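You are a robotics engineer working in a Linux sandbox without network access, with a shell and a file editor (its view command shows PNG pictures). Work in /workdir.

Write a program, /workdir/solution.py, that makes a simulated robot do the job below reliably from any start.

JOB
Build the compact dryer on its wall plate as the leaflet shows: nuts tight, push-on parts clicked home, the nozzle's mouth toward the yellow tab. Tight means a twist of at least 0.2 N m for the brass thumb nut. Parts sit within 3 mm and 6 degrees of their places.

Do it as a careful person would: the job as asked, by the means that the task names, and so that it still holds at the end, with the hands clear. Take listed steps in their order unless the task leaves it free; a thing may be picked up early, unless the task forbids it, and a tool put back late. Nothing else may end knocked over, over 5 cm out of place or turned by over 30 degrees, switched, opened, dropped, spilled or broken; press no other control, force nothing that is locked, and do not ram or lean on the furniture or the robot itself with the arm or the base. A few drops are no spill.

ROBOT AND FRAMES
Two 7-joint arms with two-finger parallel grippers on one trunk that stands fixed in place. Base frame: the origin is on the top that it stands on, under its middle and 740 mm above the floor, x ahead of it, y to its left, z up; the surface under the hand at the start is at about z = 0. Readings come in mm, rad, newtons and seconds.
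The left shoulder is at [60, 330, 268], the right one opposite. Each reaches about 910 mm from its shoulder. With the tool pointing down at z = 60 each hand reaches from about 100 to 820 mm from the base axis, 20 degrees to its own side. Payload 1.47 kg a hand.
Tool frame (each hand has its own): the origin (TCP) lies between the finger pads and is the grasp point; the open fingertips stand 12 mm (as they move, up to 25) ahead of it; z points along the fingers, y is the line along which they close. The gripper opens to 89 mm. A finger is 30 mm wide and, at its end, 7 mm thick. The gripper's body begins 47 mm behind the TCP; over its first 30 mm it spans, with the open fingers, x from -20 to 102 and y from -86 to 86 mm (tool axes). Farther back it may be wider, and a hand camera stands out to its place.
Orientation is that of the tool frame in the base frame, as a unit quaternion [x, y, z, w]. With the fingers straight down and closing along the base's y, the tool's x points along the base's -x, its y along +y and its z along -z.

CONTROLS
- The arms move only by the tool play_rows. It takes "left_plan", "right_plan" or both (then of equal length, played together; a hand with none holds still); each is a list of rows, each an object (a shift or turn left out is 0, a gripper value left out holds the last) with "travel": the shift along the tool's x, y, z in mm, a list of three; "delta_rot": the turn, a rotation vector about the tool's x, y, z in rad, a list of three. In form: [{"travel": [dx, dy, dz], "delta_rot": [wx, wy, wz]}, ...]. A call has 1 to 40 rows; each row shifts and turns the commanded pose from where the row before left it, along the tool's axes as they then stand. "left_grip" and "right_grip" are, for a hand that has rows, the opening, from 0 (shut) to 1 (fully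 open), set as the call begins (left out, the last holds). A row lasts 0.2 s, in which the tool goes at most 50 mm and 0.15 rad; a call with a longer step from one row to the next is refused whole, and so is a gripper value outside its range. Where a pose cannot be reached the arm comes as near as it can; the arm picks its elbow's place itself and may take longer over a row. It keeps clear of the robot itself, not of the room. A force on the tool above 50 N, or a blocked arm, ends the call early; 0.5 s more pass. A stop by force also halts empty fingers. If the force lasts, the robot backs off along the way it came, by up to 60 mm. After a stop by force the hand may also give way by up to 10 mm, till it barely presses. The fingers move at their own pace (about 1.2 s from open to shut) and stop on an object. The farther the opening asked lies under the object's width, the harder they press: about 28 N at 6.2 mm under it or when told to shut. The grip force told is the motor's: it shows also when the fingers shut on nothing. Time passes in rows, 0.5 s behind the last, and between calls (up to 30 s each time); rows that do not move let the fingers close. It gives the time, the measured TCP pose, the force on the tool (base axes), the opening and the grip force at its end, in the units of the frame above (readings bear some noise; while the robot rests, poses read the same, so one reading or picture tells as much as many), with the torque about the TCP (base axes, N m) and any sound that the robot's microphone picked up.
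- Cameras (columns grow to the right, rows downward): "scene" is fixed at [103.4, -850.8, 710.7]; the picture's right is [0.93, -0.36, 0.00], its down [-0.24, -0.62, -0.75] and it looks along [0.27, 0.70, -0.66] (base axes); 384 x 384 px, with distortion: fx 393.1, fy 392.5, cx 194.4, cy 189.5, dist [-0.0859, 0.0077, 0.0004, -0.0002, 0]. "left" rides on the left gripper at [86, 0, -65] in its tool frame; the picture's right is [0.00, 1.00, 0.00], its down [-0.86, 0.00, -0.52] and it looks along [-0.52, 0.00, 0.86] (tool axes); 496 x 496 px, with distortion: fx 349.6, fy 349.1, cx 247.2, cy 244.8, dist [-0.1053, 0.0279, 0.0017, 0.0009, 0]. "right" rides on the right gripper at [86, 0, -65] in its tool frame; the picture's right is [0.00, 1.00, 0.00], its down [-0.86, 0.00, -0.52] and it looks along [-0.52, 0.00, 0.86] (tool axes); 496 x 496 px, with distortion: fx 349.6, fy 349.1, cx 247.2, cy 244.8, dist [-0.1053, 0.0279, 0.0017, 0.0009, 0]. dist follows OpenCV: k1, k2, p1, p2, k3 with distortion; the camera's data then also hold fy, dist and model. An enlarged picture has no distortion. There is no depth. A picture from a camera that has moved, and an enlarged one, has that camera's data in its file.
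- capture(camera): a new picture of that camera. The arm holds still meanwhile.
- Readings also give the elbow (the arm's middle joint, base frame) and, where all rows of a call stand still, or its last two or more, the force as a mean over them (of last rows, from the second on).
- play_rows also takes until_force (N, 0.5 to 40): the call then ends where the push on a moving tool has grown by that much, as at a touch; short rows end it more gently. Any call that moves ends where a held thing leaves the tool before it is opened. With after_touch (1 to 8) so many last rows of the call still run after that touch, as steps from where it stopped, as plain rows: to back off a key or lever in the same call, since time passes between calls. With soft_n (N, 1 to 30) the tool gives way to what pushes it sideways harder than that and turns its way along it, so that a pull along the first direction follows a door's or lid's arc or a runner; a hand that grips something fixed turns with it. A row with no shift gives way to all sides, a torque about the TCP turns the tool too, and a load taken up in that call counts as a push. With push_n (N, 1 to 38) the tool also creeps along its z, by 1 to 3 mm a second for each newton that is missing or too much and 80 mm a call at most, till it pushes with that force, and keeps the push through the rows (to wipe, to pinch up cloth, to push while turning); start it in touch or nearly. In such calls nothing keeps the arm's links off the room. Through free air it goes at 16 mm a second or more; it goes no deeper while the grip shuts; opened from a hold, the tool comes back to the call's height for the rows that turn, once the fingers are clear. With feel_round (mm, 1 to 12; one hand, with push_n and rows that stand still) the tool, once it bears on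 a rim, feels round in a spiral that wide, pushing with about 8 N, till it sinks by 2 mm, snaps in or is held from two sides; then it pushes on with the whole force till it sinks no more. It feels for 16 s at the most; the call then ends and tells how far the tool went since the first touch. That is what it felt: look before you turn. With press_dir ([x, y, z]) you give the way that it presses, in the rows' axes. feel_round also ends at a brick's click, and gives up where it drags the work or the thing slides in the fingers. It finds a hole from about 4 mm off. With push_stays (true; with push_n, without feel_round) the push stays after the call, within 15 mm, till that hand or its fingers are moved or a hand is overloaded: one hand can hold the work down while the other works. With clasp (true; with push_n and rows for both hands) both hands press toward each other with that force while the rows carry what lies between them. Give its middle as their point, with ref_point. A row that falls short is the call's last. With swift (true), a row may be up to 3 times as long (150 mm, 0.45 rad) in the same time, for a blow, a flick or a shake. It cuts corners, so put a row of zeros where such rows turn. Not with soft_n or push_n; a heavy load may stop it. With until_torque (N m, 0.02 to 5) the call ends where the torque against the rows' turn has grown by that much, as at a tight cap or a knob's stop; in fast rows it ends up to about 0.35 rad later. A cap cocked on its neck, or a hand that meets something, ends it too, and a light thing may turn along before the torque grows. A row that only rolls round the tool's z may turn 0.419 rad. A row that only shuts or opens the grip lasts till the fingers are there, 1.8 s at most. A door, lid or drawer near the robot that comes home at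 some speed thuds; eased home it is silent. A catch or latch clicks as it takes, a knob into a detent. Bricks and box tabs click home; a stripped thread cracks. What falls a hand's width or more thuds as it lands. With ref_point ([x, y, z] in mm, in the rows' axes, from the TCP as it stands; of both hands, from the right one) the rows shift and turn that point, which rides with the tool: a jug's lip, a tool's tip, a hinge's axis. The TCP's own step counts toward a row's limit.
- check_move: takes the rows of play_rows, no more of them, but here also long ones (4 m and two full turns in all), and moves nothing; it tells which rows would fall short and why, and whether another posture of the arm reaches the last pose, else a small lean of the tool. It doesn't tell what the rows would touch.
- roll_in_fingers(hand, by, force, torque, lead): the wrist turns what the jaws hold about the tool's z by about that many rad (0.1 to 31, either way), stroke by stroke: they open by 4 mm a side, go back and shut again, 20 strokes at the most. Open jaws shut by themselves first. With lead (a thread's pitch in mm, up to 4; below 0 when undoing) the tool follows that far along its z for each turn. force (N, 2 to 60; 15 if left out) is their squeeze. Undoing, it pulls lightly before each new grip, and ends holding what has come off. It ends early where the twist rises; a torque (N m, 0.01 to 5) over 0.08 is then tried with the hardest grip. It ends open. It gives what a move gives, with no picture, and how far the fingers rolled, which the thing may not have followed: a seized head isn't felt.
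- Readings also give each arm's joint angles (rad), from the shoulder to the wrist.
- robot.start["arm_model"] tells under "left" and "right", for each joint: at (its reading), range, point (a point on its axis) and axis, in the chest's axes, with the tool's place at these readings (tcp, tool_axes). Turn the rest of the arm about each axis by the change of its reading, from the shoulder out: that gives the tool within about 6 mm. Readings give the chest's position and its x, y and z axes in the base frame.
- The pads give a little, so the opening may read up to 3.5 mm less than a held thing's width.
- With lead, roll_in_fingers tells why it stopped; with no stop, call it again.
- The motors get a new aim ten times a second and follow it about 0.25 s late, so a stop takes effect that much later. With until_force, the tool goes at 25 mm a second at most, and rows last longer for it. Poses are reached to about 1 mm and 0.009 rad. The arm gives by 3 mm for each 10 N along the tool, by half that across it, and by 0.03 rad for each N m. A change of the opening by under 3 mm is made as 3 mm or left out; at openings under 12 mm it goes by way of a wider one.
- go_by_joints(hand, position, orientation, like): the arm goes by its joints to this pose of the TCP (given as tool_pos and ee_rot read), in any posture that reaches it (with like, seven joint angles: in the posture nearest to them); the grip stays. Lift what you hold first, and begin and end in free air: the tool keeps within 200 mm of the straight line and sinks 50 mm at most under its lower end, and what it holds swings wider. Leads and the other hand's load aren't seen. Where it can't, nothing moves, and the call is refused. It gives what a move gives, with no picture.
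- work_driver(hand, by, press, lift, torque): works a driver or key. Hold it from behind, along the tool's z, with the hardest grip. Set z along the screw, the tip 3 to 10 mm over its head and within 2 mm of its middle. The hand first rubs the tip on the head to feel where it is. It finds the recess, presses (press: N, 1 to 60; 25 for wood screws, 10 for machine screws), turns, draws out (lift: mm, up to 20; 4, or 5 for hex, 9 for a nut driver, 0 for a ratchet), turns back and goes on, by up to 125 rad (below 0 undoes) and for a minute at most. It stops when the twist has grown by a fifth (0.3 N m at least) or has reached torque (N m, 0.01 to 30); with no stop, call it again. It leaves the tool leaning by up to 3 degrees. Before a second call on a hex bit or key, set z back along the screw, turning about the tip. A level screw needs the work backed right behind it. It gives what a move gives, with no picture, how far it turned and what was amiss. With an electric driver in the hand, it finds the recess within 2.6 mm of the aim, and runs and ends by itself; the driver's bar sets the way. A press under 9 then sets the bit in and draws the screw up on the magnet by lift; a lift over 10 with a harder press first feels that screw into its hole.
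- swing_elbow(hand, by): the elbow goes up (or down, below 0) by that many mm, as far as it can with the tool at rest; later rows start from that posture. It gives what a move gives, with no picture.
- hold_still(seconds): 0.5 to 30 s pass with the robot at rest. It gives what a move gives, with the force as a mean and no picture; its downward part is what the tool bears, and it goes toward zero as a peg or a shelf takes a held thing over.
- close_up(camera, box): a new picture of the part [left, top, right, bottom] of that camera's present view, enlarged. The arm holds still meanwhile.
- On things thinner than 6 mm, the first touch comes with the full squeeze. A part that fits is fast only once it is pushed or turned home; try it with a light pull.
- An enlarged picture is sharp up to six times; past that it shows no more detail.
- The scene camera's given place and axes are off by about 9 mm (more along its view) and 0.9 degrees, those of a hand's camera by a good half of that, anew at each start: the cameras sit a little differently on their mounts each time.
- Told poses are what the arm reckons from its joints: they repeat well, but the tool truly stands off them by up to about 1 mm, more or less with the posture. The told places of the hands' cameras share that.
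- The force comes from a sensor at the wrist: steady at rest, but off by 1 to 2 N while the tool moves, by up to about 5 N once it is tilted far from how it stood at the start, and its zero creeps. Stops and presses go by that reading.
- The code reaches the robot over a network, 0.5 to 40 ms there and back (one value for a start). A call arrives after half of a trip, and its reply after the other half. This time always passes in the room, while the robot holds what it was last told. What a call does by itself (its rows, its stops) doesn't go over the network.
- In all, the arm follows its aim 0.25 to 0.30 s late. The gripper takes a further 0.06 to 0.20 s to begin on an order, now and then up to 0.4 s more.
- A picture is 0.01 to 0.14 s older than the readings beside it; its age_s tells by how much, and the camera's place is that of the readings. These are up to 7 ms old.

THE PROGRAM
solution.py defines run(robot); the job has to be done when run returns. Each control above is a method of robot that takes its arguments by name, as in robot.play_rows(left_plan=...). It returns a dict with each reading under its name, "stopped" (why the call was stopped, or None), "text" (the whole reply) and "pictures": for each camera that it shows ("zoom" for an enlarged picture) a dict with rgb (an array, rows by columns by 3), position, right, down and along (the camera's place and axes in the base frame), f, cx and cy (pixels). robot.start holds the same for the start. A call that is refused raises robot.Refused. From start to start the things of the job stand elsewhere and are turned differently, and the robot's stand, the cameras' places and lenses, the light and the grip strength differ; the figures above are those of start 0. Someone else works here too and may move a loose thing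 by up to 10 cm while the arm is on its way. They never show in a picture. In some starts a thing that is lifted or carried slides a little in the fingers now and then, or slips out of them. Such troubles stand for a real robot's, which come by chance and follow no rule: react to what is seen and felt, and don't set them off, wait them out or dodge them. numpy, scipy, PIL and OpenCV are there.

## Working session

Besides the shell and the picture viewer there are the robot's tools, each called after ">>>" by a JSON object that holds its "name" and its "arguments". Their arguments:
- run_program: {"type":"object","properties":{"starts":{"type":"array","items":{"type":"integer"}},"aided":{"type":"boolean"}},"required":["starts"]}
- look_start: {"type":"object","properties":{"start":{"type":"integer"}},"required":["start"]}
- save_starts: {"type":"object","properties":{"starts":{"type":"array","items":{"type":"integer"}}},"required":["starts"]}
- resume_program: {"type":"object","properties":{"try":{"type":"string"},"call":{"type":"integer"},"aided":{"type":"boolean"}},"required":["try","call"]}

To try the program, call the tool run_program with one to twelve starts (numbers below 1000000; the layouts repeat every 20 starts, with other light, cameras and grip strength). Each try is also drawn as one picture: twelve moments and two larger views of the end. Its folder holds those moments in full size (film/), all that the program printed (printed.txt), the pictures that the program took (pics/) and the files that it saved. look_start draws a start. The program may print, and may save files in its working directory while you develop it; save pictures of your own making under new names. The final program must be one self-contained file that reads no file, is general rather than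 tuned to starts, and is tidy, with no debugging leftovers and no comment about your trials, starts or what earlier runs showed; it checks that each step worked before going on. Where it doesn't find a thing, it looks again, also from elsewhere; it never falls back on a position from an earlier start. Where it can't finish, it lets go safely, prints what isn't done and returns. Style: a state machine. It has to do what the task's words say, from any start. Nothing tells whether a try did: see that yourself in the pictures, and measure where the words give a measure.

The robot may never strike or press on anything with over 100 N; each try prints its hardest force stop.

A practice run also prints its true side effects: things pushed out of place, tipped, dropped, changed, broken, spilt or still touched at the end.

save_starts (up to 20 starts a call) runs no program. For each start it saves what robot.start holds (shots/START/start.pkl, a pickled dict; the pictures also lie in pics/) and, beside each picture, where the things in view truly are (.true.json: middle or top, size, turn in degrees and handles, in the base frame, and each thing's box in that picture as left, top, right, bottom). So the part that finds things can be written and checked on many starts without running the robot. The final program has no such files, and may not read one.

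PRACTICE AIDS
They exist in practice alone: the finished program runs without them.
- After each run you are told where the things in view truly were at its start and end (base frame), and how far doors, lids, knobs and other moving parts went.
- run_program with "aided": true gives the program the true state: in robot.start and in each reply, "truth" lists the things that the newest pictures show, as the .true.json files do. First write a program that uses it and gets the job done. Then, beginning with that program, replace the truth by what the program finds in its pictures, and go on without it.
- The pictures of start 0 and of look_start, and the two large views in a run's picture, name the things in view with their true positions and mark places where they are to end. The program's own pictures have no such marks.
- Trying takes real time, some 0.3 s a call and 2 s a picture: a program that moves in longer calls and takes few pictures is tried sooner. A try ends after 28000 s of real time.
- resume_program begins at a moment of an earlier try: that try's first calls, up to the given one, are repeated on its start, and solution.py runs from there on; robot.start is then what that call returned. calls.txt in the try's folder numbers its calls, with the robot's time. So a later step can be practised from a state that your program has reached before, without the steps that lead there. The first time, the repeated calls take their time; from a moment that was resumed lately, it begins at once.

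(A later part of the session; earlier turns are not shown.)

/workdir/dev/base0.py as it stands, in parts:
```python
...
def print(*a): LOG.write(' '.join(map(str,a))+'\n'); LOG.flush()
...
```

```bash
cd /workdir && cat src/e_arm.py; cat dev/mk.sh dev/sum.sh; cat dev/dbg.py | head -120
```

```text
# ---------------------------------------------------------------------------
# The arms, and the room that they move in
# ---------------------------------------------------------------------------

DOWN = frame(axes=np.diag([-1.0, 1.0, -1.0]))
CAMERA = frame((86.4, 0, -64.3), np.array([[0, 1, 0], [-0.856, 0, -0.517], [-0.517, 0, 0.856]]).T)
CAMERA_LEAN = 31.1
FULL_OPENING = 89.0
OPEN_TABLE = 340.0  # the x, midway between the trunk and the leaflet, toward which routes swerve
LOW_LEVELS = (62, 35, 95, 130)
ALL_LEVELS = (*LOW_LEVELS, 170, 220, 280, 350)
SLIDE = 18.0  # how far a load may slide down in the fingers unnoticed
BALL = np.vstack([[(0, 0, -1)], circle(0.71, -0.71, count=8), circle(1, 0, count=10)])


class Setback(Exception):
    """A step did not go as planned."""


class Cornered(Setback):
    """The arm can't go on from where it is."""


@functools.lru_cache(maxsize=None)
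def gripper(width):
    """The gripper's shape, and the skin of the whole hand, at an opening of so many whole mm."""
    shape = gripper_shape(width)
    return shape, np.vstack([skin(shape, 7.0), skin(wrist_shape(), 7.0)])


class Room:
    """How high things stand over each spot of the table, for keeping clear of them."""

    CORNER, SIZE = np.array([-150, -950]), (1000, 1900)

    def __init__(self, things):
        self.blocks = sorted((place(pose, solid.corners) for shape, pose in things for solid in shape.solids),
                             key=lambda corners: corners[:, 2].max())
        self.maps = {}

    def heights(self, margin):
        if margin not in self.maps:
            heights = np.full(self.SIZE, 1.0, np.float32)
            for corners in self.blocks:
                outline = cv2.convexHull((corners[:, :2] - self.CORNER)[:, ::-1].round().astype(np.int32))
                top = float(corners[:, 2].max() + min(margin, 0.6 * margin + 1))
                cv2.fillConvexPoly(heights, outline, top)
                cv2.polylines(heights, [outline], True, top, max(1, 2 * margin))
            self.maps[margin] = heights
        return self.maps[margin]

    def clear(self, points, margin):
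        cells = (points[:, :2] - self.CORNER).round().astype(int).clip(0, np.array(self.SIZE) - 1)
        return bool(np.all(points[:, 2] >= self.heights(margin)[cells[:, 0], cells[:, 1]]))

    def clearance(self, points):
        """The widest of a few margins that all the points keep, or 0."""
        widest = 0
        for margin in (2, 4, 7, 12, 20):
            if not self.clear(points, margin):
                break
            widest = margin
        return widest


class Chain:
    """An arm's joints: where they put the tool, and which angles reach a pose."""

    # How far (rad) each joint stays from its limits; nearer to them, the robot would swing its elbow down.
    SPARE = np.array([0.2, 0.2, 0.2, 0.06, 0.4, 0.3, 0.4])

    def __init__(self, model, chest):
        self.zero, self.limits = np.array(model["at"]), np.array(model["range"])
        self.points, self.axes = np.array(model["point"]) + chest, unit(np.array(model["axis"]))
        tool_axes = Rotation.from_matrix(np.array(model["tool_axes"]).T).as_matrix()
        self.tool = frame(np.array(model["tcp"]) + chest, tool_axes)
        self.base = self.points[0, :2]
        self.sense = np.sign(self.axes[0, 2])
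        self.aside = self.compose([50 * np.sign(self.base[1]), 430, 430, 0, 0, 0])

    def forward(self, joints):
        """The tool's pose, and each joint's place and axis."""
        motion, points, axes = np.eye(4), [], []
        for point, axis, angle in zip(self.points, self.axes, joints - self.zero):
            points.append(place(motion, point))
            axes.append(motion[:3, :3] @ axis)
            rotation = spin(axis * angle)
            motion = motion @ frame(point - rotation @ point, rotation)
        return motion @ self.tool, np.array(points), np.array(axes)

    def inverse(self, pose, joints, rounds=12):
        """Joint angles near the given ones, the elbow drawn upward, that reach the pose; None if there are none."""
        joints = np.array(joints, float)
        for _ in range(rounds):
            tool, points, axes = self.forward(joints)
            error = np.r_[(pose - tool)[:3, 3] / 300, cv2.Rodrigues(pose[:3, :3] @ tool[:3, :3].T)[0][:, 0]]
            if np.abs(error).max() < 0.003:
                inside = np.all((joints > self.limits[:, 0] + self.SPARE) & (joints < self.limits[:, 1] - self.SPARE))
                return joints if inside else None
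            slopes = np.vstack([np.cross(axes, tool[:3, 3] - points).T / 300, axes.T])
            slopes[:, 2] = 0
            step = slopes.T @ np.linalg.solve(slopes @ slopes.T + 1e-4 * np.eye(6), error)
            step[2] = -0.5 * joints[2]
            joints += step * min(1, 0.5 / np.abs(step).max())
        return None

    def posture(self, pose):
        """The usual elbow-up joint angles for a pose, or None."""
        bearing, _, _, roll = self.describe(pose)[:4]
        guess = np.radians([self.sense * bearing, 0, 0, 110, 0, 60, -self.sense * roll])
        return self.inverse(pose, guess, 30)

    def describe(self, pose):
        """A pose as bearing, reach and height from the arm's base, the wrist's roll, and the tool's lean."""
        out = pose[:2, 3] - self.base
        bearing = heading(out)
        axes = (turn(Z, -bearing) @ pose)[:3, :3]
        lean = unit(np.cross(-Z, axes[:, 2])) * np.arccos(np.clip(-axes[2, 2], -1, 1))
        return np.array([bearing, np.linalg.norm(out), pose[2, 3], heading(spin(-lean) @ axes[:, 0]), *lean[:2]])

    def compose(self, terms):
        bearing, reach, height, roll = terms[:4]
        axes = spin([*terms[4:], 0]) @ (turn(Z, roll + 180) @ DOWN)[:3, :3]
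        return shift(*self.base) @ turn(Z, bearing) @ frame((reach, 0, height), axes)

    def links(self, joints):
        """Points on the underside of the forearm and the wrist."""
        points = self.forward(joints)[1]
        centres = np.linspace(points[3], points[4], 7)
        return (centres[:, None] + 62 * BALL).reshape(-1, 3)


def rows_through(start, poses):
    rows = []
    for pose in poses:
        step = invert(start) @ pose
        rows.append({"travel": step[:3, 3].tolist(), "delta_rot": rotvec_of(step).tolist()})
        start = pose
    return rows


def straight(start, goal, stride=30.0):
    distance, angle = gap(start, goal)
    count = int(max(distance / stride, angle / 7)) + 1
    return [between(start, goal, (index + 1) / count) for index in range(count)]


class Arm:
    """One arm with its gripper and camera."""

    def __init__(self, robot, side):
        self.robot, self.side = robot, side
        self.chain = Chain(robot.start["arm_model"][side], np.array(robot.start["chest position"]))
        self.mount, self.wood, self.parked = np.eye(4), None, False
        self.lens = View(robot.start["pictures"][side])
        self.heard_snap, self.fell_short = False, False
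        self.read(robot.start)

    def read(self, reply):
        side = self.side
        self.pose = frame(reply[f"{side}_tool_pos"], Rotation.from_quat(reply[f"{side}_ee_rot"]).as_matrix())
        self.joints = np.array(reply[f"{side}_joint angles"])
        self.force = np.array(reply[f"{side}_wrist_force"])
        self.width, self.elbow = reply[f"{side}_gripper_width"], np.array(reply[f"{side}_elbow"])
        self.stopped, self.text = reply["stopped"] or "", reply["text"]
        self.heard_snap |= "snap" in str(reply.get("heard"))
        self.aim = self.pose

    def call(self, control, **arguments):
        try:
            self.read(getattr(self.robot, control)(**arguments))
        except self.robot.Refused as refusal:
            raise Setback(f"{control} was refused: {refusal}") from refusal

    def play(self, rows, width=None, **options):
        if width is not None:
            options[f"{self.side}_grip"] = float(np.clip(width / FULL_OPENING, 0, 1))
        for first in range(0, len(rows), 40):
            self.call("play_rows", **{f"{self.side}_plan": rows[first:first + 40]}, **options)
            if self.stopped:
                break

    def follow(self, poses, **options):
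        """Go through the poses in free air; anything that stops the arm is a setback.

        Rows count from the commanded pose, which isn't told: aim is a running estimate of it.
        """
        goal = poses[-1]
        for _ in range(2):
            self.play(rows_through(self.aim, poses), **options)
            miss = gap(self.pose, goal)[0]
            if self.stopped or miss > 20:
                break
            if miss < 2:
                log("  miss", (self.pose - goal)[:3, 3], np.degrees(rotvec_of(self.pose @ invert(goal))))  #DEV
                self.aim = between(goal, self.pose, 0.25)
                return
            poses = straight(self.pose, goal)
        if self.stopped:
            raise Setback(f"the {self.side} arm did not get there: {self.stopped}")
        if miss > 5:
            self.fell_short = True
            raise Cornered(f"the {self.side} arm fell short")

    def move(self, goal, stride=30.0, **options):
        self.follow(straight(self.aim, goal, stride), **options)

    def feel(self, way, force, stride=4.0):
        """Shift by way (base axes) until something pushes back with that force; tells whether it did."""
        start, way = self.aim, np.asarray(way, float)
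        self.play(rows_through(start, straight(start, shift(*way) @ start, stride)), until_force=force)
        share = (self.pose - start)[:3, 3] @ way / (way @ way) if self.stopped else 1
        self.aim = shift(*share * way) @ start
        return bool(self.stopped)

    def wiggle(self, radius, push):
        """Go once round a small level circle while pushing along the tool, and end where the work lets it rest."""
        middle = self.aim
        ring = [shift(*point) @ middle for point in circle(radius, 0, count=6 + int(5 * radius))]
        self.play(rows_through(middle, [middle, *ring, ring[0], middle, middle]), push_n=push)
        self.aim = shift(z=(self.pose - middle)[2, 3]) @ middle

    def grip(self, width):
        aim = self.aim
        self.play([{}, {}], width)
        self.aim = aim

    def can_follow(self, legs):
        """The robot's own word on whether it gets through these lists of poses and keeps clear of itself."""
        shares = (1 - np.cos(np.linspace(0, np.pi, 19))) / 2
        poses = [leg[index] for leg in legs for index in np.unique(np.round(shares * (len(leg) - 1)).astype(int))]
        try:
            return "short" not in self.robot.check_move(**{f"{self.side}_plan": rows_through(self.pose, poses)})["text"]
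        except self.robot.Refused:
            return False

    def arc(self, start, goal):
        """Poses from start to goal round the arm's base, the wrist rolling the way that its joint allows."""
        first, last = self.chain.describe(start), self.chain.describe(goal)
        distance = abs(np.radians(last[0] - first[0])) * max(first[1], last[1]) + np.linalg.norm((last - first)[1:3])
        angle = abs(last[0] - first[0] + last[3] - first[3]) + np.degrees(np.linalg.norm((last - first)[4:]))
        count = int(max(distance / 35, angle / 7)) + 1
        while True:
            poses = [self.chain.compose(terms) for terms in np.linspace(first, last, count + 1)]
            if all(gap(a, b)[1] < 8 for a, b in zip(poses, poses[1:])):
                return poses[1:]
            count += 1 + count // 5

    def hull(self, width=None, load=()):
        """Points all over the gripper at this opening, and over its load, in the tool's frame."""
        return np.vstack([gripper(int(round(self.width if width is None else width)))[1], np.reshape(load, (-1, 3))])

    def route(self, start, goal, room, width=None, load=(), levels=ALL_LEVELS):
        """A low way to the goal on which the hand and its load keep clear of the room: up, across, down. Else None."""
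        hull, sag = self.hull(width, load), SLIDE - 8 if len(load) else 0
        ends = [min(12, room.clearance(place(pose, hull))) for pose in (start, goal)]
        if not ends[1]:
            return None
        for level, detour in itertools.product(levels, (0, 60, 130)):
            above = [shift(z=max(0, level - place(pose, hull)[:, 2].min())) @ pose for pose in (start, goal)]
            inward = [shift(x=np.clip(OPEN_TABLE - pose[0, 3], -detour, detour)) @ pose for pose in above]
            legs = [(straight(start, above[0]), ends[0], 0), (straight(above[0], inward[0]), max(2, ends[0]), 0),
                    (self.arc(*inward), 12 if gap(*inward)[0] > 40 else min(12, max(2, min(ends))), sag),
                    (straight(inward[1], above[1]) + straight(above[1], goal), ends[1], 0)]
            if all(not margin or room.clear(place(between(a, b, share), hull) - lower * Z, margin)
                   for poses, margin, lower in legs for a, b in zip(poses[:1] + poses, poses) for share in (0.5, 1)):
                poses = [pose for leg, _, _ in legs for pose in leg]
                if self.reaches(poses, room):
                    return [b for a, b in zip([start] + poses, poses) if max(gap(a, b)) > 0.05] or [goal]
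        return None

    def reaches(self, poses, room):
        """Whether the arm gets through the poses with its forearm clear, and without whipping its wrist round."""
        joints = self.chain.posture(poses[0])
        if joints is None:
            return False
        for pose in poses:
            before, joints = joints, self.chain.inverse(pose, joints)
            if joints is None or abs(joints[4] - before[4]) > 0.45 or not room.clear(self.chain.links(joints), 12):
                return False
        return True

    def raise_elbow(self):
        """Swing the elbow back up if it has drifted to the side."""
        joints = self.chain.posture(self.pose)
        if joints is not None:
            sag = self.chain.forward(joints)[1][3, 2] - self.elbow[2]
            if sag > 60:
                self.call("swing_elbow", hand=self.side, by=float(sag))

    def travel(self, poses, then=()):
        """Follow a route if the arm can, and if it can go on through the legs then; tells whether it went."""
        if poses is None or not self.can_follow([poses, *then]):
            return False
        self.parked = False
        leaning = any(pose[2, 2] > -0.8 for pose in poses)
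        for leg in np.array_split(poses, len(poses) // (7 if leaning else 15) + 1):
            self.follow(list(leg))
            self.raise_elbow()
        return True

    def rise(self, height):
        """Go straight up toward that height, as far as the arm gets."""
        if self.pose[2, 3] < height:
            self.play(rows_through(self.pose, straight(self.pose, shift(z=height - self.pose[2, 3]) @ self.pose)))

    def sidestep(self, room, load=()):
        """Take one step out of a corner, as nearly up and toward the open table as can be. Tells whether it did."""
        hull, home = self.hull(load=load), unit(np.r_[(OPEN_TABLE, self.chain.base[1] / 2) - self.pose[:2, 3], 0])
        ways = [Z, -self.pose[:3, 2], *unit(circle(1, 1, count=12)), *unit(circle(1, 0.1, count=12))]
        for way in sorted(ways, key=lambda way: -way @ (home + Z)):
            poses = straight(self.pose, shift(*50 * way) @ self.pose, 10)
            if all(room.clear(place(pose, hull), 2) for pose in poses[1:]) and self.can_follow([poses]):
                self.play(rows_through(self.pose, poses))
                return True
        return False

    def unwind(self):
        """Rise into free air, and go aside by the joints, into the usual posture."""
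        self.rise(300)
        if self.pose[2, 3] < 220:
            raise Cornered(f"the {self.side} hand can't rise")
        aside = self.chain.aside
        self.call("go_by_joints", hand=self.side, position=aside[:3, 3].tolist(),
                  orientation=Rotation.from_matrix(aside[:3, :3]).as_quat().tolist(),
                  like=self.chain.posture(aside).tolist())
        self.parked, self.fell_short = True, False

    def cramped(self):
        """Whether the wrist has turned over, or the arm has just failed to get somewhere."""
        return abs(self.joints[4]) > 2 or self.fell_short

    def look(self, points=None, blockers=()):
        """A picture, enlarged to hold the given points if there are any."""
        if points is None:
            picture = self.robot.capture(camera=self.side)["pictures"][self.side]
        else:
            self.lens.pose = self.pose @ CAMERA @ self.mount
            pixels = self.lens.project(points)
            pixels = self.lens.centre + 0.97 * (pixels - self.lens.centre)
            side = float(np.clip(np.ptp(pixels, axis=0).max(), 84, self.lens.size.min() - 1))
            corner = ((pixels.min(0) + pixels.max(0) - side) / 2).clip(0, self.lens.size - 1 - side)
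            box = [int(value) for value in (*corner, *(corner + side))]
            picture = self.robot.close_up(camera=self.side, box=box)["pictures"]["zoom"]
        return View(picture, self.mount, [(gripper(int(round(self.width)))[0], self.pose), *blockers], self.wood)


def viewpoint(target, distance, slant, facing):
    """The tool's pose from which its camera looks at the target, slant off the vertical, toward that heading."""
    axes = turn(Z, facing) @ turn(Y, CAMERA_LEAN - slant) @ DOWN
    return shift(*(np.asarray(target) - (axes @ CAMERA @ shift(z=distance))[:3, 3])) @ axes

#!/bin/bash
# mk.sh [checkpoint.pkl] [extra.py]: development build -> solution.py
cd /workdir; { cat src/[a-y]*.py dev/dbg.py; echo "RESUME = '/workdir/$1'"; [ -n "$2" ] && cat $2; } > solution.py; python3 -m py_compile solution.py
#!/bin/bash
# sum.sh NNN: the events of each try of a run
for d in /workdir/runs/$1_*/; do echo "== $(basename $d)"; grep "SETBACK\|SLIPPED\|left the tool\|leant\|REFUSED\|moved?\|^missing\|blocked\|Traceback" $d/log.txt | cut -c1-${W:-170} | head -${N:-25}; grep -c CHECKPOINT $d/log.txt; done


# ---- development aids (not in the final program)
import pickle, os, time as _time
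_LOG = open("log.txt", "w")
_T0 = _time.time()
def log(*a):
    if a[0] in ("CHECKPOINT", "SETBACK"): a += (f"wall {_time.time() - _T0:.0f} cpu {_time.process_time():.0f}",)
    if a[0] == "SETBACK" and _JOB[0].arm.robot.truth and _JOB[0].part:
        key = _JOB[0].part.name.split()[-1]
        a += tuple(f"TRUE {t['centre']} {[v for k, v in t.items() if 'yaw' in k or 'turn' in k]}" for t in _JOB[0].arm.robot.truth if t["name"].endswith(key) and "centre" in t)
    _LOG.write(" ".join(str(np.round(x, 2)) if isinstance(x, (np.ndarray, float)) else str(x) for x in a) + "\n"); _LOG.flush()
np.set_printoptions(precision=2, suppress=True, linewidth=200)
_N = [0]
def show(tag, view, items):
    _N[0] += 1; os.makedirs("ov", exist_ok=True)
    im = (255 * (view.rgb[:, :, ::-1] / 255.) ** 0.75).astype('uint8').copy()
    for shape, pose in items:
        m = Match(view, shape, pose, 0.8)
        for p, s in zip(view.project(place(pose, m.points)), m.support()):
            cv2.circle(im, tuple((p * 16).round().astype(int).tolist()), 14, (0, 255, 0) if s > 0.5 else (255, 0, 255), -1, cv2.LINE_AA, 4)
    cv2.imwrite(f"ov/{_N[0]:03d}_{tag}.jpg", im, [1, 88])
    job = _JOB[0]
    pickle.dump(dict(png=cv2.imencode('.png', view.rgb)[1], focal=view.focal, centre=view.centre, pose=view.pose, told=view.told, poses=[p for _, p in items], tool=job.arm.pose, width=job.arm.width, held=job.held,
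                     part=job.part and job.part.name, things={i: t.pose for i, t in enumerate([job.plate, job.leaflet, *job.parts])}), open(f"ov/{_N[0]:03d}_{tag}.pkl", "wb"))
    log(f"  ov{_N[0]:03d}")
_JOB = [None]; OFFSET = {}
def checkpoint(job):
    st = dict(names=[t.name for t in [job.plate, job.leaflet, *job.parts]], things=[(t.pose, getattr(t, "fitted", None), t.last_seen) for t in [job.plate, job.leaflet, *job.parts]], bare=job.bare, arm=job.arms.index(job.arm),
              arms=[(a.mount, a.wood, a.parked) for a in job.arms], seen=job.plate_seen_by and job.plate_seen_by.side)
    t = job.arm.robot.n
    pickle.dump(st, open(f"ck_{t}.pkl", "wb")); log("CHECKPOINT", t)
def resume(job):
    _JOB[0] = job
    if job.arm.robot.start["time_s"] > 1:
        st = pickle.load(open(RESUME, "rb")); th = st["things"]
        if "names" not in st: th = th[:-2] + th[:-3:-1]
        for t, (p, f, l) in zip([job.plate, job.leaflet, *job.parts], th):
            t.pose = p
            if not isinstance(t, Part): continue
            t.last_seen = l
            if f is not None and f is not False: t.fitted, t.pose = True, None; job.plate.take_in(t)
        job.bare, job.arm = st["bare"], job.arms[st["arm"]]
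        for a, (m, w, p) in zip(job.arms, st["arms"]): a.mount, a.wood, a.parked = m, w, p
        job.uncalibrated = []; job.plate_seen_by = job.arms[st["seen"] == "right"] if st.get("seen") else job.arm
        job.start = job.choose
class Spy:
    def __init__(s, robot):
        s._r = robot; s.Refused = robot.Refused; s.start = dict(robot.start); s.n = 0; s.truth = robot.start.get("truth"); s.t = 0
        if s.start["time_s"] > 1:
            s.n = int(RESUME.split("_")[-1][:-4]) + 1
            old = pickle.load(open(os.path.dirname(RESUME) + "/start.pkl", "rb"))
            s.start = {**old, **robot.hold_still(seconds=0.5), "pictures": old["pictures"]}
        pickle.dump(s.start, open("start.pkl", "wb"))
    def __getattr__(s, name):
        f = getattr(s._r, name)
        def g(**k):
            s.n += 1
            if s.n > 5000 or _time.process_time() > 2500: raise RuntimeError("too many calls or too long")
            try: r = f(**k)
            except s.Refused as e: log(f"  #{s.n} {name} REFUSED", e); raise
            s.last = r
            if r.get("truth"): s.truth = r["truth"]
            h = k.get("hand") or ("left" if "left_plan" in k else "right")
            if name == "check_move":
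                if "short" in r["text"]: log(f"  #{s.n} check:", r["text"][:200])
            elif h + "_tool_pos" in r:
                s.t = r["time_s"]
                extra = [l for l in r["text"].split("\n") if not l.startswith(("left_", "right_", "chest", "time_s", "left joints", "right joints"))]
                log(f"  #{s.n} t{r['time_s']} {name[:4]} {h[0]}", " ".join(f"{a.replace(h + '_', '')}={len(b) if a.endswith('plan') else round(b, 2) if isinstance(b, float) else b}" for a, b in k.items() if a not in ("position", "orientation", "like", "hand")),
                    r[h + "_tool_pos"], "F", r[h + "_wrist_force"], "w", r[h + "_gripper_width"], f"e{r[h + '_elbow'][2]:.0f}" + (" J" + str(np.round(r[h + "_joint angles"], 1)) if abs(r[h + "_joint angles"][2]) > 0.7 else ""), " | ".join(extra).replace("the force on the tool changed by as much as was asked", "FORCE").split("; the commanded pose now")[0])
            return r
        return g

def keep_hunt(job, part, views, middles, spread):
    _N[0] += 1
    key = part.name.split()[-1]
    true = [t["centre"] for t in (job.arm.robot.truth or []) if t["name"].endswith(key) and "centre" in t]
    log("HUNT", _N[0], part.name, middles[0], spread, len(views), "TRUE", true)
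    pickle.dump(dict(part=job.parts.index(part), tints=[np.packbits(v.tint) for v in views], middles=middles, spread=spread, true=true,
                     things=[(t.pose, getattr(t, "fitted", None)) for t in [job.plate, job.leaflet, *job.parts]],
                     views=[dict(png=cv2.imencode('.png', v.rgb)[1], focal=v.focal, centre=v.centre, pose=v.pose, tool=v.blockers[0][1]) for v in views]), open(f"hunt_{_N[0]:03d}.pkl", "wb"))
```

```bash
cd /workdir && ls runs/042_start179/pics | head -8; ls runs/042_start179/pics | wc -l; cat runs/042_start179/pics/$(ls runs/042_start179/pics | grep json | sed -n 5p) | head -c 700; echo; python3 - <<'E'
import re
ab={'play_rows':'p','check_move':'?','close_up':'z','capture':'C','go_by_joints':'J','swing_elbow':'e','roll_in_fingers':'R'}
L=[l.split() for l in open('/workdir/runs/042_start179/calls.txt')]
for i in range(0,len(L),50):
    print(L[i][0].rjust(4),L[i][1].rjust(7),''.join(ab.get(l[3],l[3]) for l in L[i:i+50]))
E
sed -n 283,385p src/h_job.py
```

```text
000_left.json
000_left.png
000_right.json
000_right.png
000_scene.json
000_scene.png
010_left.json
010_left.png
352
{"position": [367.9, -8.9, 520.1], "right": [-0.7421, -0.6703, -0.0003], "down": [-0.6703, 0.7421, -0.0044], "along": [0.0032, -0.0031, -1.0], "f": 349.6, "cx": 247.2, "cy": 244.8, "fy": 349.1, "dist": [-0.1053, 0.0279, 0.0017, 0.0009, 0], "model": "radial", "age_s": 0.106}
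   1     2.1 ppJJ?ppC?pC?pz?pz?pz?ppz?pz?pp?ppzC?pz?pz?ppz?pez?
  51    74.6 pppCzzzzz?pCzzzzz?ppJ?ppCzzzz?pC?ppC?ppC?p?pCz?p?p
 101   136.6 pzppzp?ppppepzpppp?pppppppJ?ppzppzp?ppzCpzCppppppp
 151   210.6 pC???p?ppppepppp?p?pppepC?pz?ppez?ppz?ppppJ???????
 201   307.1 ??????????pC?pCz????????p?ppppp?p?pppCzp?ppppp?p?p
 251   401.0 pepC?pz?ppez?ppz?ppCz?p?pppppppzppzp?ppppzpppp?ppp
 301   501.7 pppp?ppzppzp?ppppppzpppp?ppppppp?pppzppzp?pppzCpzC
 351   573.1 ppppppC?ppp?pppzppzp?ppzpppp?pz?pzppzp?ppzCpzCpppp
 401   645.5 ppppC?ppJ?ppppzppzp?ppzpppp?ppp?ppzppzp?ppzCpzCppp
 451   745.4 pppC?pzppzp?pzCpzCppppppC?pzppzp?ppzCpzCpppppppppp
 501   809.3 pppC?ppzppzp?ppzCpzCppppppC?pppp?ppppzppzp?pzCpzCp
 551   886.4 pppRRRpppC?ppp?ppzppzp?ppzCpzCppppppRRRpppC?pppp?p
 601  1256.8 ppzppzp?pppzpppp?ppppppp?pppzppzp?ppzCpzCppppppC?p
 651  1337.3 pz?pzppzp?pzpppp?pzppzp?ppzCpzCpppppppppppppC?ppp?
 701  1440.4 pppC?pzppzp?pppzpzppppppppppppC?ppzppzp?ppzCpzCppp
 751  1521.3 pppppC?ppepJ?pppzppzp?ppzppppp???pJ?ppzppzp?ppzCpz
 801  1595.3 CpppppppppC?ppp
                view = self.arm.look()
                guesses = [behind @ turn(Z, yaw) for yaw in range(-12, 13)]
                pose = max(scan(leaflet.shape, view, guesses, 3.0, 110), key=lambda entry: entry[0])[1]
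                pose = fit(leaflet.shape, [view], pose, reaches=(8, 5, 3))[0]
                agreed = Match(view, leaflet.shape, pose, 5).weights.mean()
                log("leaflet", agreed, place(pose, leaflet.centre), heading(pose[:3, 0]))  #DEV
                show("leaf", view, [(leaflet.shape, pose)])  #DEV
                if agreed > 0.6:
                    leaflet.pose = pose
                    break
        return self.calibrate_cameras

    def calibrate_cameras(self):
        """Find how each hand's camera sits on its mount, from a few views of the plate."""
        middle = place(self.plate.pose, (0, 0, 20))
        around = place(self.plate.pose, brick((-108, 108), (-108, 108), (0, 30)))
        for arm in sorted(self.uncalibrated, key=lambda arm: arm is not self.arm):
            views, room = [], self.room()
            for roll, slant, distance in CALIBRATION_VIEWS:
                facing = heading(middle[:2] - arm.chain.base) + 180 + roll
                if len(views) < 5 and self.travel(arm, viewpoint(middle, distance, slant, facing), room):
                    views.append(arm.look(around))
                    if arm.wood is None:
                        self.overview()
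            if len(views) < 3:
                raise Setback(f"the {arm.side} hand can't see the plate from enough sides")
            pose, mount = calibrate(self.plate.shape, views, self.plate.pose)
            log("calibrated", arm.side, [round(agreement(self.plate.shape, [view], pose), 2) for view in views], pose[:3, 3], heading(pose[:3, 0]), mount[:3, 3], np.degrees(rotvec_of(mount)))  #DEV
            if min(agreement(self.plate.shape, [view], pose) for view in views) < 0.4:
                self.plate_seen_by = None
                raise Setback("the views of the plate don't agree")
            self.plate.pose, arm.mount = pose, mount
            self.uncalibrated.remove(arm)
        return self.survey

    def survey(self):
        """Look over the table till every part is found: first where a lost one was last seen, then everywhere."""
        if self.plate_seen_by is None:
            return self.find_plate
        if self.uncalibrated:
            return self.calibrate_cameras
        last_seen = [part.last_seen[:2] for part in self.missing() if part.last_seen is not None]
        nearest_first = sorted(SURVEY_SPOTS[:4], key=lambda spot: -spot[1] * self.arm.chain.base[1])
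        slant, roll = (0, 0) if self.patience > PATIENCE - 8 else (15, 60 - 40 * (self.patience % 4))
        strictly, hunted = bool(last_seen) or self.patience < PATIENCE - 1, []
        for spot in last_seen + nearest_first + SURVEY_SPOTS[4:]:
            sought = self.missing(CERTAIN if tuple(spot) in nearest_first else 0)
            if sought and self.visit((*spot, 0), SURVEY_HEIGHT, slant, (roll, 0, 60, -60, 120, -120)):
                for part, target, spread in [*self.look_for_parts(strictly), *self.hiding_places()]:
                    again = any(other is part and np.linalg.norm(target - there) < 30 for other, there in hunted)
                    if strictly and part.pose is None and not again and len(hunted) < 8:
                        hunted.append((part, target))
                        self.hunt(part, target, spread)
        for part in self.parts:
            part.surety = 1.0
        if self.patience == PATIENCE: log("missing", [part.name for part in self.missing()]); checkpoint(self)  #DEV
        return self.choose

    # -- taking a part

    def choose(self):
        """Bring a hand over the next part of the leaflet, or over a part that is in the way of that one."""
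        self.transfer, self.patience = None, self.patience - 1
        due, *later = [part for part in self.parts if not part.fitted] or [None]
        if due is None or self.patience < 0:
            return self.finish
        self.part = due
        if due.pose is None:
            raise Setback(f"the {due.name} was not found")
        near = sorted((np.linalg.norm(place(part.pose, part.skin) - due.middle(), axis=1).min(), index)
                      for index, part in enumerate(later) if part.pose is not None)
        for part in [due] + [later[index] for distance, index in near if distance < NEAR]:
            planner = Planner(self.arms, part, self.plate.pose @ due.seat, self.room(part), self.free_spots(part))
            transfers = planner.transfers() if part is due else planner.clearings(due.middle())
            for transfer in itertools.islice(transfers, 60):
                if self.approach(transfer, planner.room):
                    self.part, self.transfer = part, transfer
                    self.failed_picks.append((transfer.arm, part.pose @ transfer.grip))
                    log("transfer", part.name, transfer.arm.side, transfer.final, transfer.width, transfer.opening, "pick", transfer.arm.chain.describe(part.pose @ transfer.grip), "put", transfer.arm.chain.describe(transfer.goal @ transfer.grip), transfer.goal[:3, 3])  #DEV
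                    return self.inspect
        worth_repeating = self.failed_picks and self.patience > PATIENCE / 2
        self.failed_picks.clear()
        return self.choose if worth_repeating else self.reach_into_corner

    def reach_into_corner(self):
        """Where no grip is to be had, bring the shut fingers over the part; so they may come nearer to the robot."""
        part = self.part
        planner = Planner(self.arms, part, None, self.room(part), self.free_spots(part))
        for arm in sorted(self.arms, key=lambda arm: np.linalg.norm(part.middle()[:2] - arm.chain.base)):
            width = arm.width
            arm.grip(0)
            for _, tool, way in planner.drags(arm)[:100]:
                if self.travel(arm, tool @ shift(z=-HOVER), self.room(), then=[[tool], [shift(*way) @ tool]]):
                    log("drag", arm.side, arm.chain.describe(tool), way)  #DEV
                    self.stroke = tool, way
                    return self.drag
            arm.grip(width)
        self.lose_sight()
        raise Setback(f"no hand reaches the {part.name}")

    def drag(self):
        """Press lightly on the part's top and draw it into the open."""
        arm, (tool, way) = self.arm, self.stroke
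```

```bash
cd /workdir && dev/mk.sh none
```

```text
(no output)
```

>>> {"name": "run_program", "arguments": {"starts": [179,199], "aided": true}}

```text
start 179: the program ran to its end; ended at 1880 s after 899 calls; force stops 1, the hardest at 50 N; side effects: none; picture: runs/043_start179/film.png
truly, at the start (base frame, mm): white capacitor middle [331.0, -255.0, 26.0], turned -74.0 degrees; fan motor middle [216.0, -246.0, 27.0], turned -32.0 degrees; black fan housing middle [520.0, -415.0, 30.0], turned 177.0 degrees; blue timer middle [258.0, 143.0, 14.0], turned 170.0 degrees; red fuse carrier middle [230.0, 243.0, 7.0], turned -148.0 degrees; orange fan middle [352.0, -390.0, 11.0], turned -138.0 degrees; brass thumb nut middle [191.0, -152.0, 10.0], turned -74.0 degrees; brass thumb nut middle [443.0, -282.0, 10.0], turned 32.0 degrees; yellow air filter middle [231.0, -423.0, 9.0], turned 178.0 degrees; brown heater middle [431.0, 122.0, 20.0], turned 155.0 degrees; white dryer cover middle [490.0, 289.0, 56.0], turned 179.0 degrees; teal button cap middle [325.0, -175.0, 10.0], turned 169.0 degrees; dryer leaflet middle [593.0, -64.0, 133.0], turned -91.0 degrees; dryer wall plate middle [307.0, -10.0, 41.0], turned -90.0 degrees
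truly, at the end (base frame, mm): white dryer cover middle [315.0, -10.0, 60.0], turned -90.0 degrees; air nozzle middle [262.0, -10.0, 122.0], turned -89.0 degrees; teal button cap middle [266.0, 48.0, 111.0], turned -175.0 degrees; blue valve knob middle [280.0, 559.0, 8.0], turned -90.0 degrees
The dryer is built.

start 199: the program ran to its end; ended at 2268 s after 1157 calls; force stops 0; side effects: none; picture: runs/043_start199/film.png
truly, at the start (base frame, mm): white capacitor middle [331.0, -255.0, 26.0], turned -74.0 degrees; fan motor middle [216.0, -246.0, 27.0], turned -32.0 degrees; black fan housing middle [520.0, -415.0, 30.0], turned 177.0 degrees; orange fan middle [352.0, -390.0, 11.0], turned -138.0 degrees; brass thumb nut middle [443.0, -282.0, 10.0], turned 32.0 degrees; yellow air filter middle [231.0, -423.0, 9.0], turned 178.0 degrees; brown heater middle [431.0, 122.0, 20.0], turned 155.0 degrees; white dryer cover middle [490.0, 289.0, 56.0], turned 179.0 degrees; air nozzle middle [122.0, 47.0, 21.0], turned -170.0 degrees; teal button cap middle [325.0, -175.0, 10.0], turned 169.0 degrees; dryer leaflet middle [593.0, -64.0, 133.0], turned -91.0 degrees; dryer wall plate middle [307.0, -10.0, 41.0], turned -90.0 degrees
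truly, at the end (base frame, mm): white dryer cover middle [316.0, -10.0, 60.0], turned -90.0 degrees; air nozzle middle [263.0, -10.0, 122.0], turned -89.0 degrees; teal button cap middle [267.0, 48.0, 111.0], turned 171.0 degrees; blue valve knob middle [280.0, 559.0, 8.0], turned -90.0 degrees; orange flow limiter middle [205.0, 640.0, 9.0], turned -90.0 degrees; green flow limiter middle [205.0, 590.0, 9.0], turned -90.0 degrees
The dryer is built.
```

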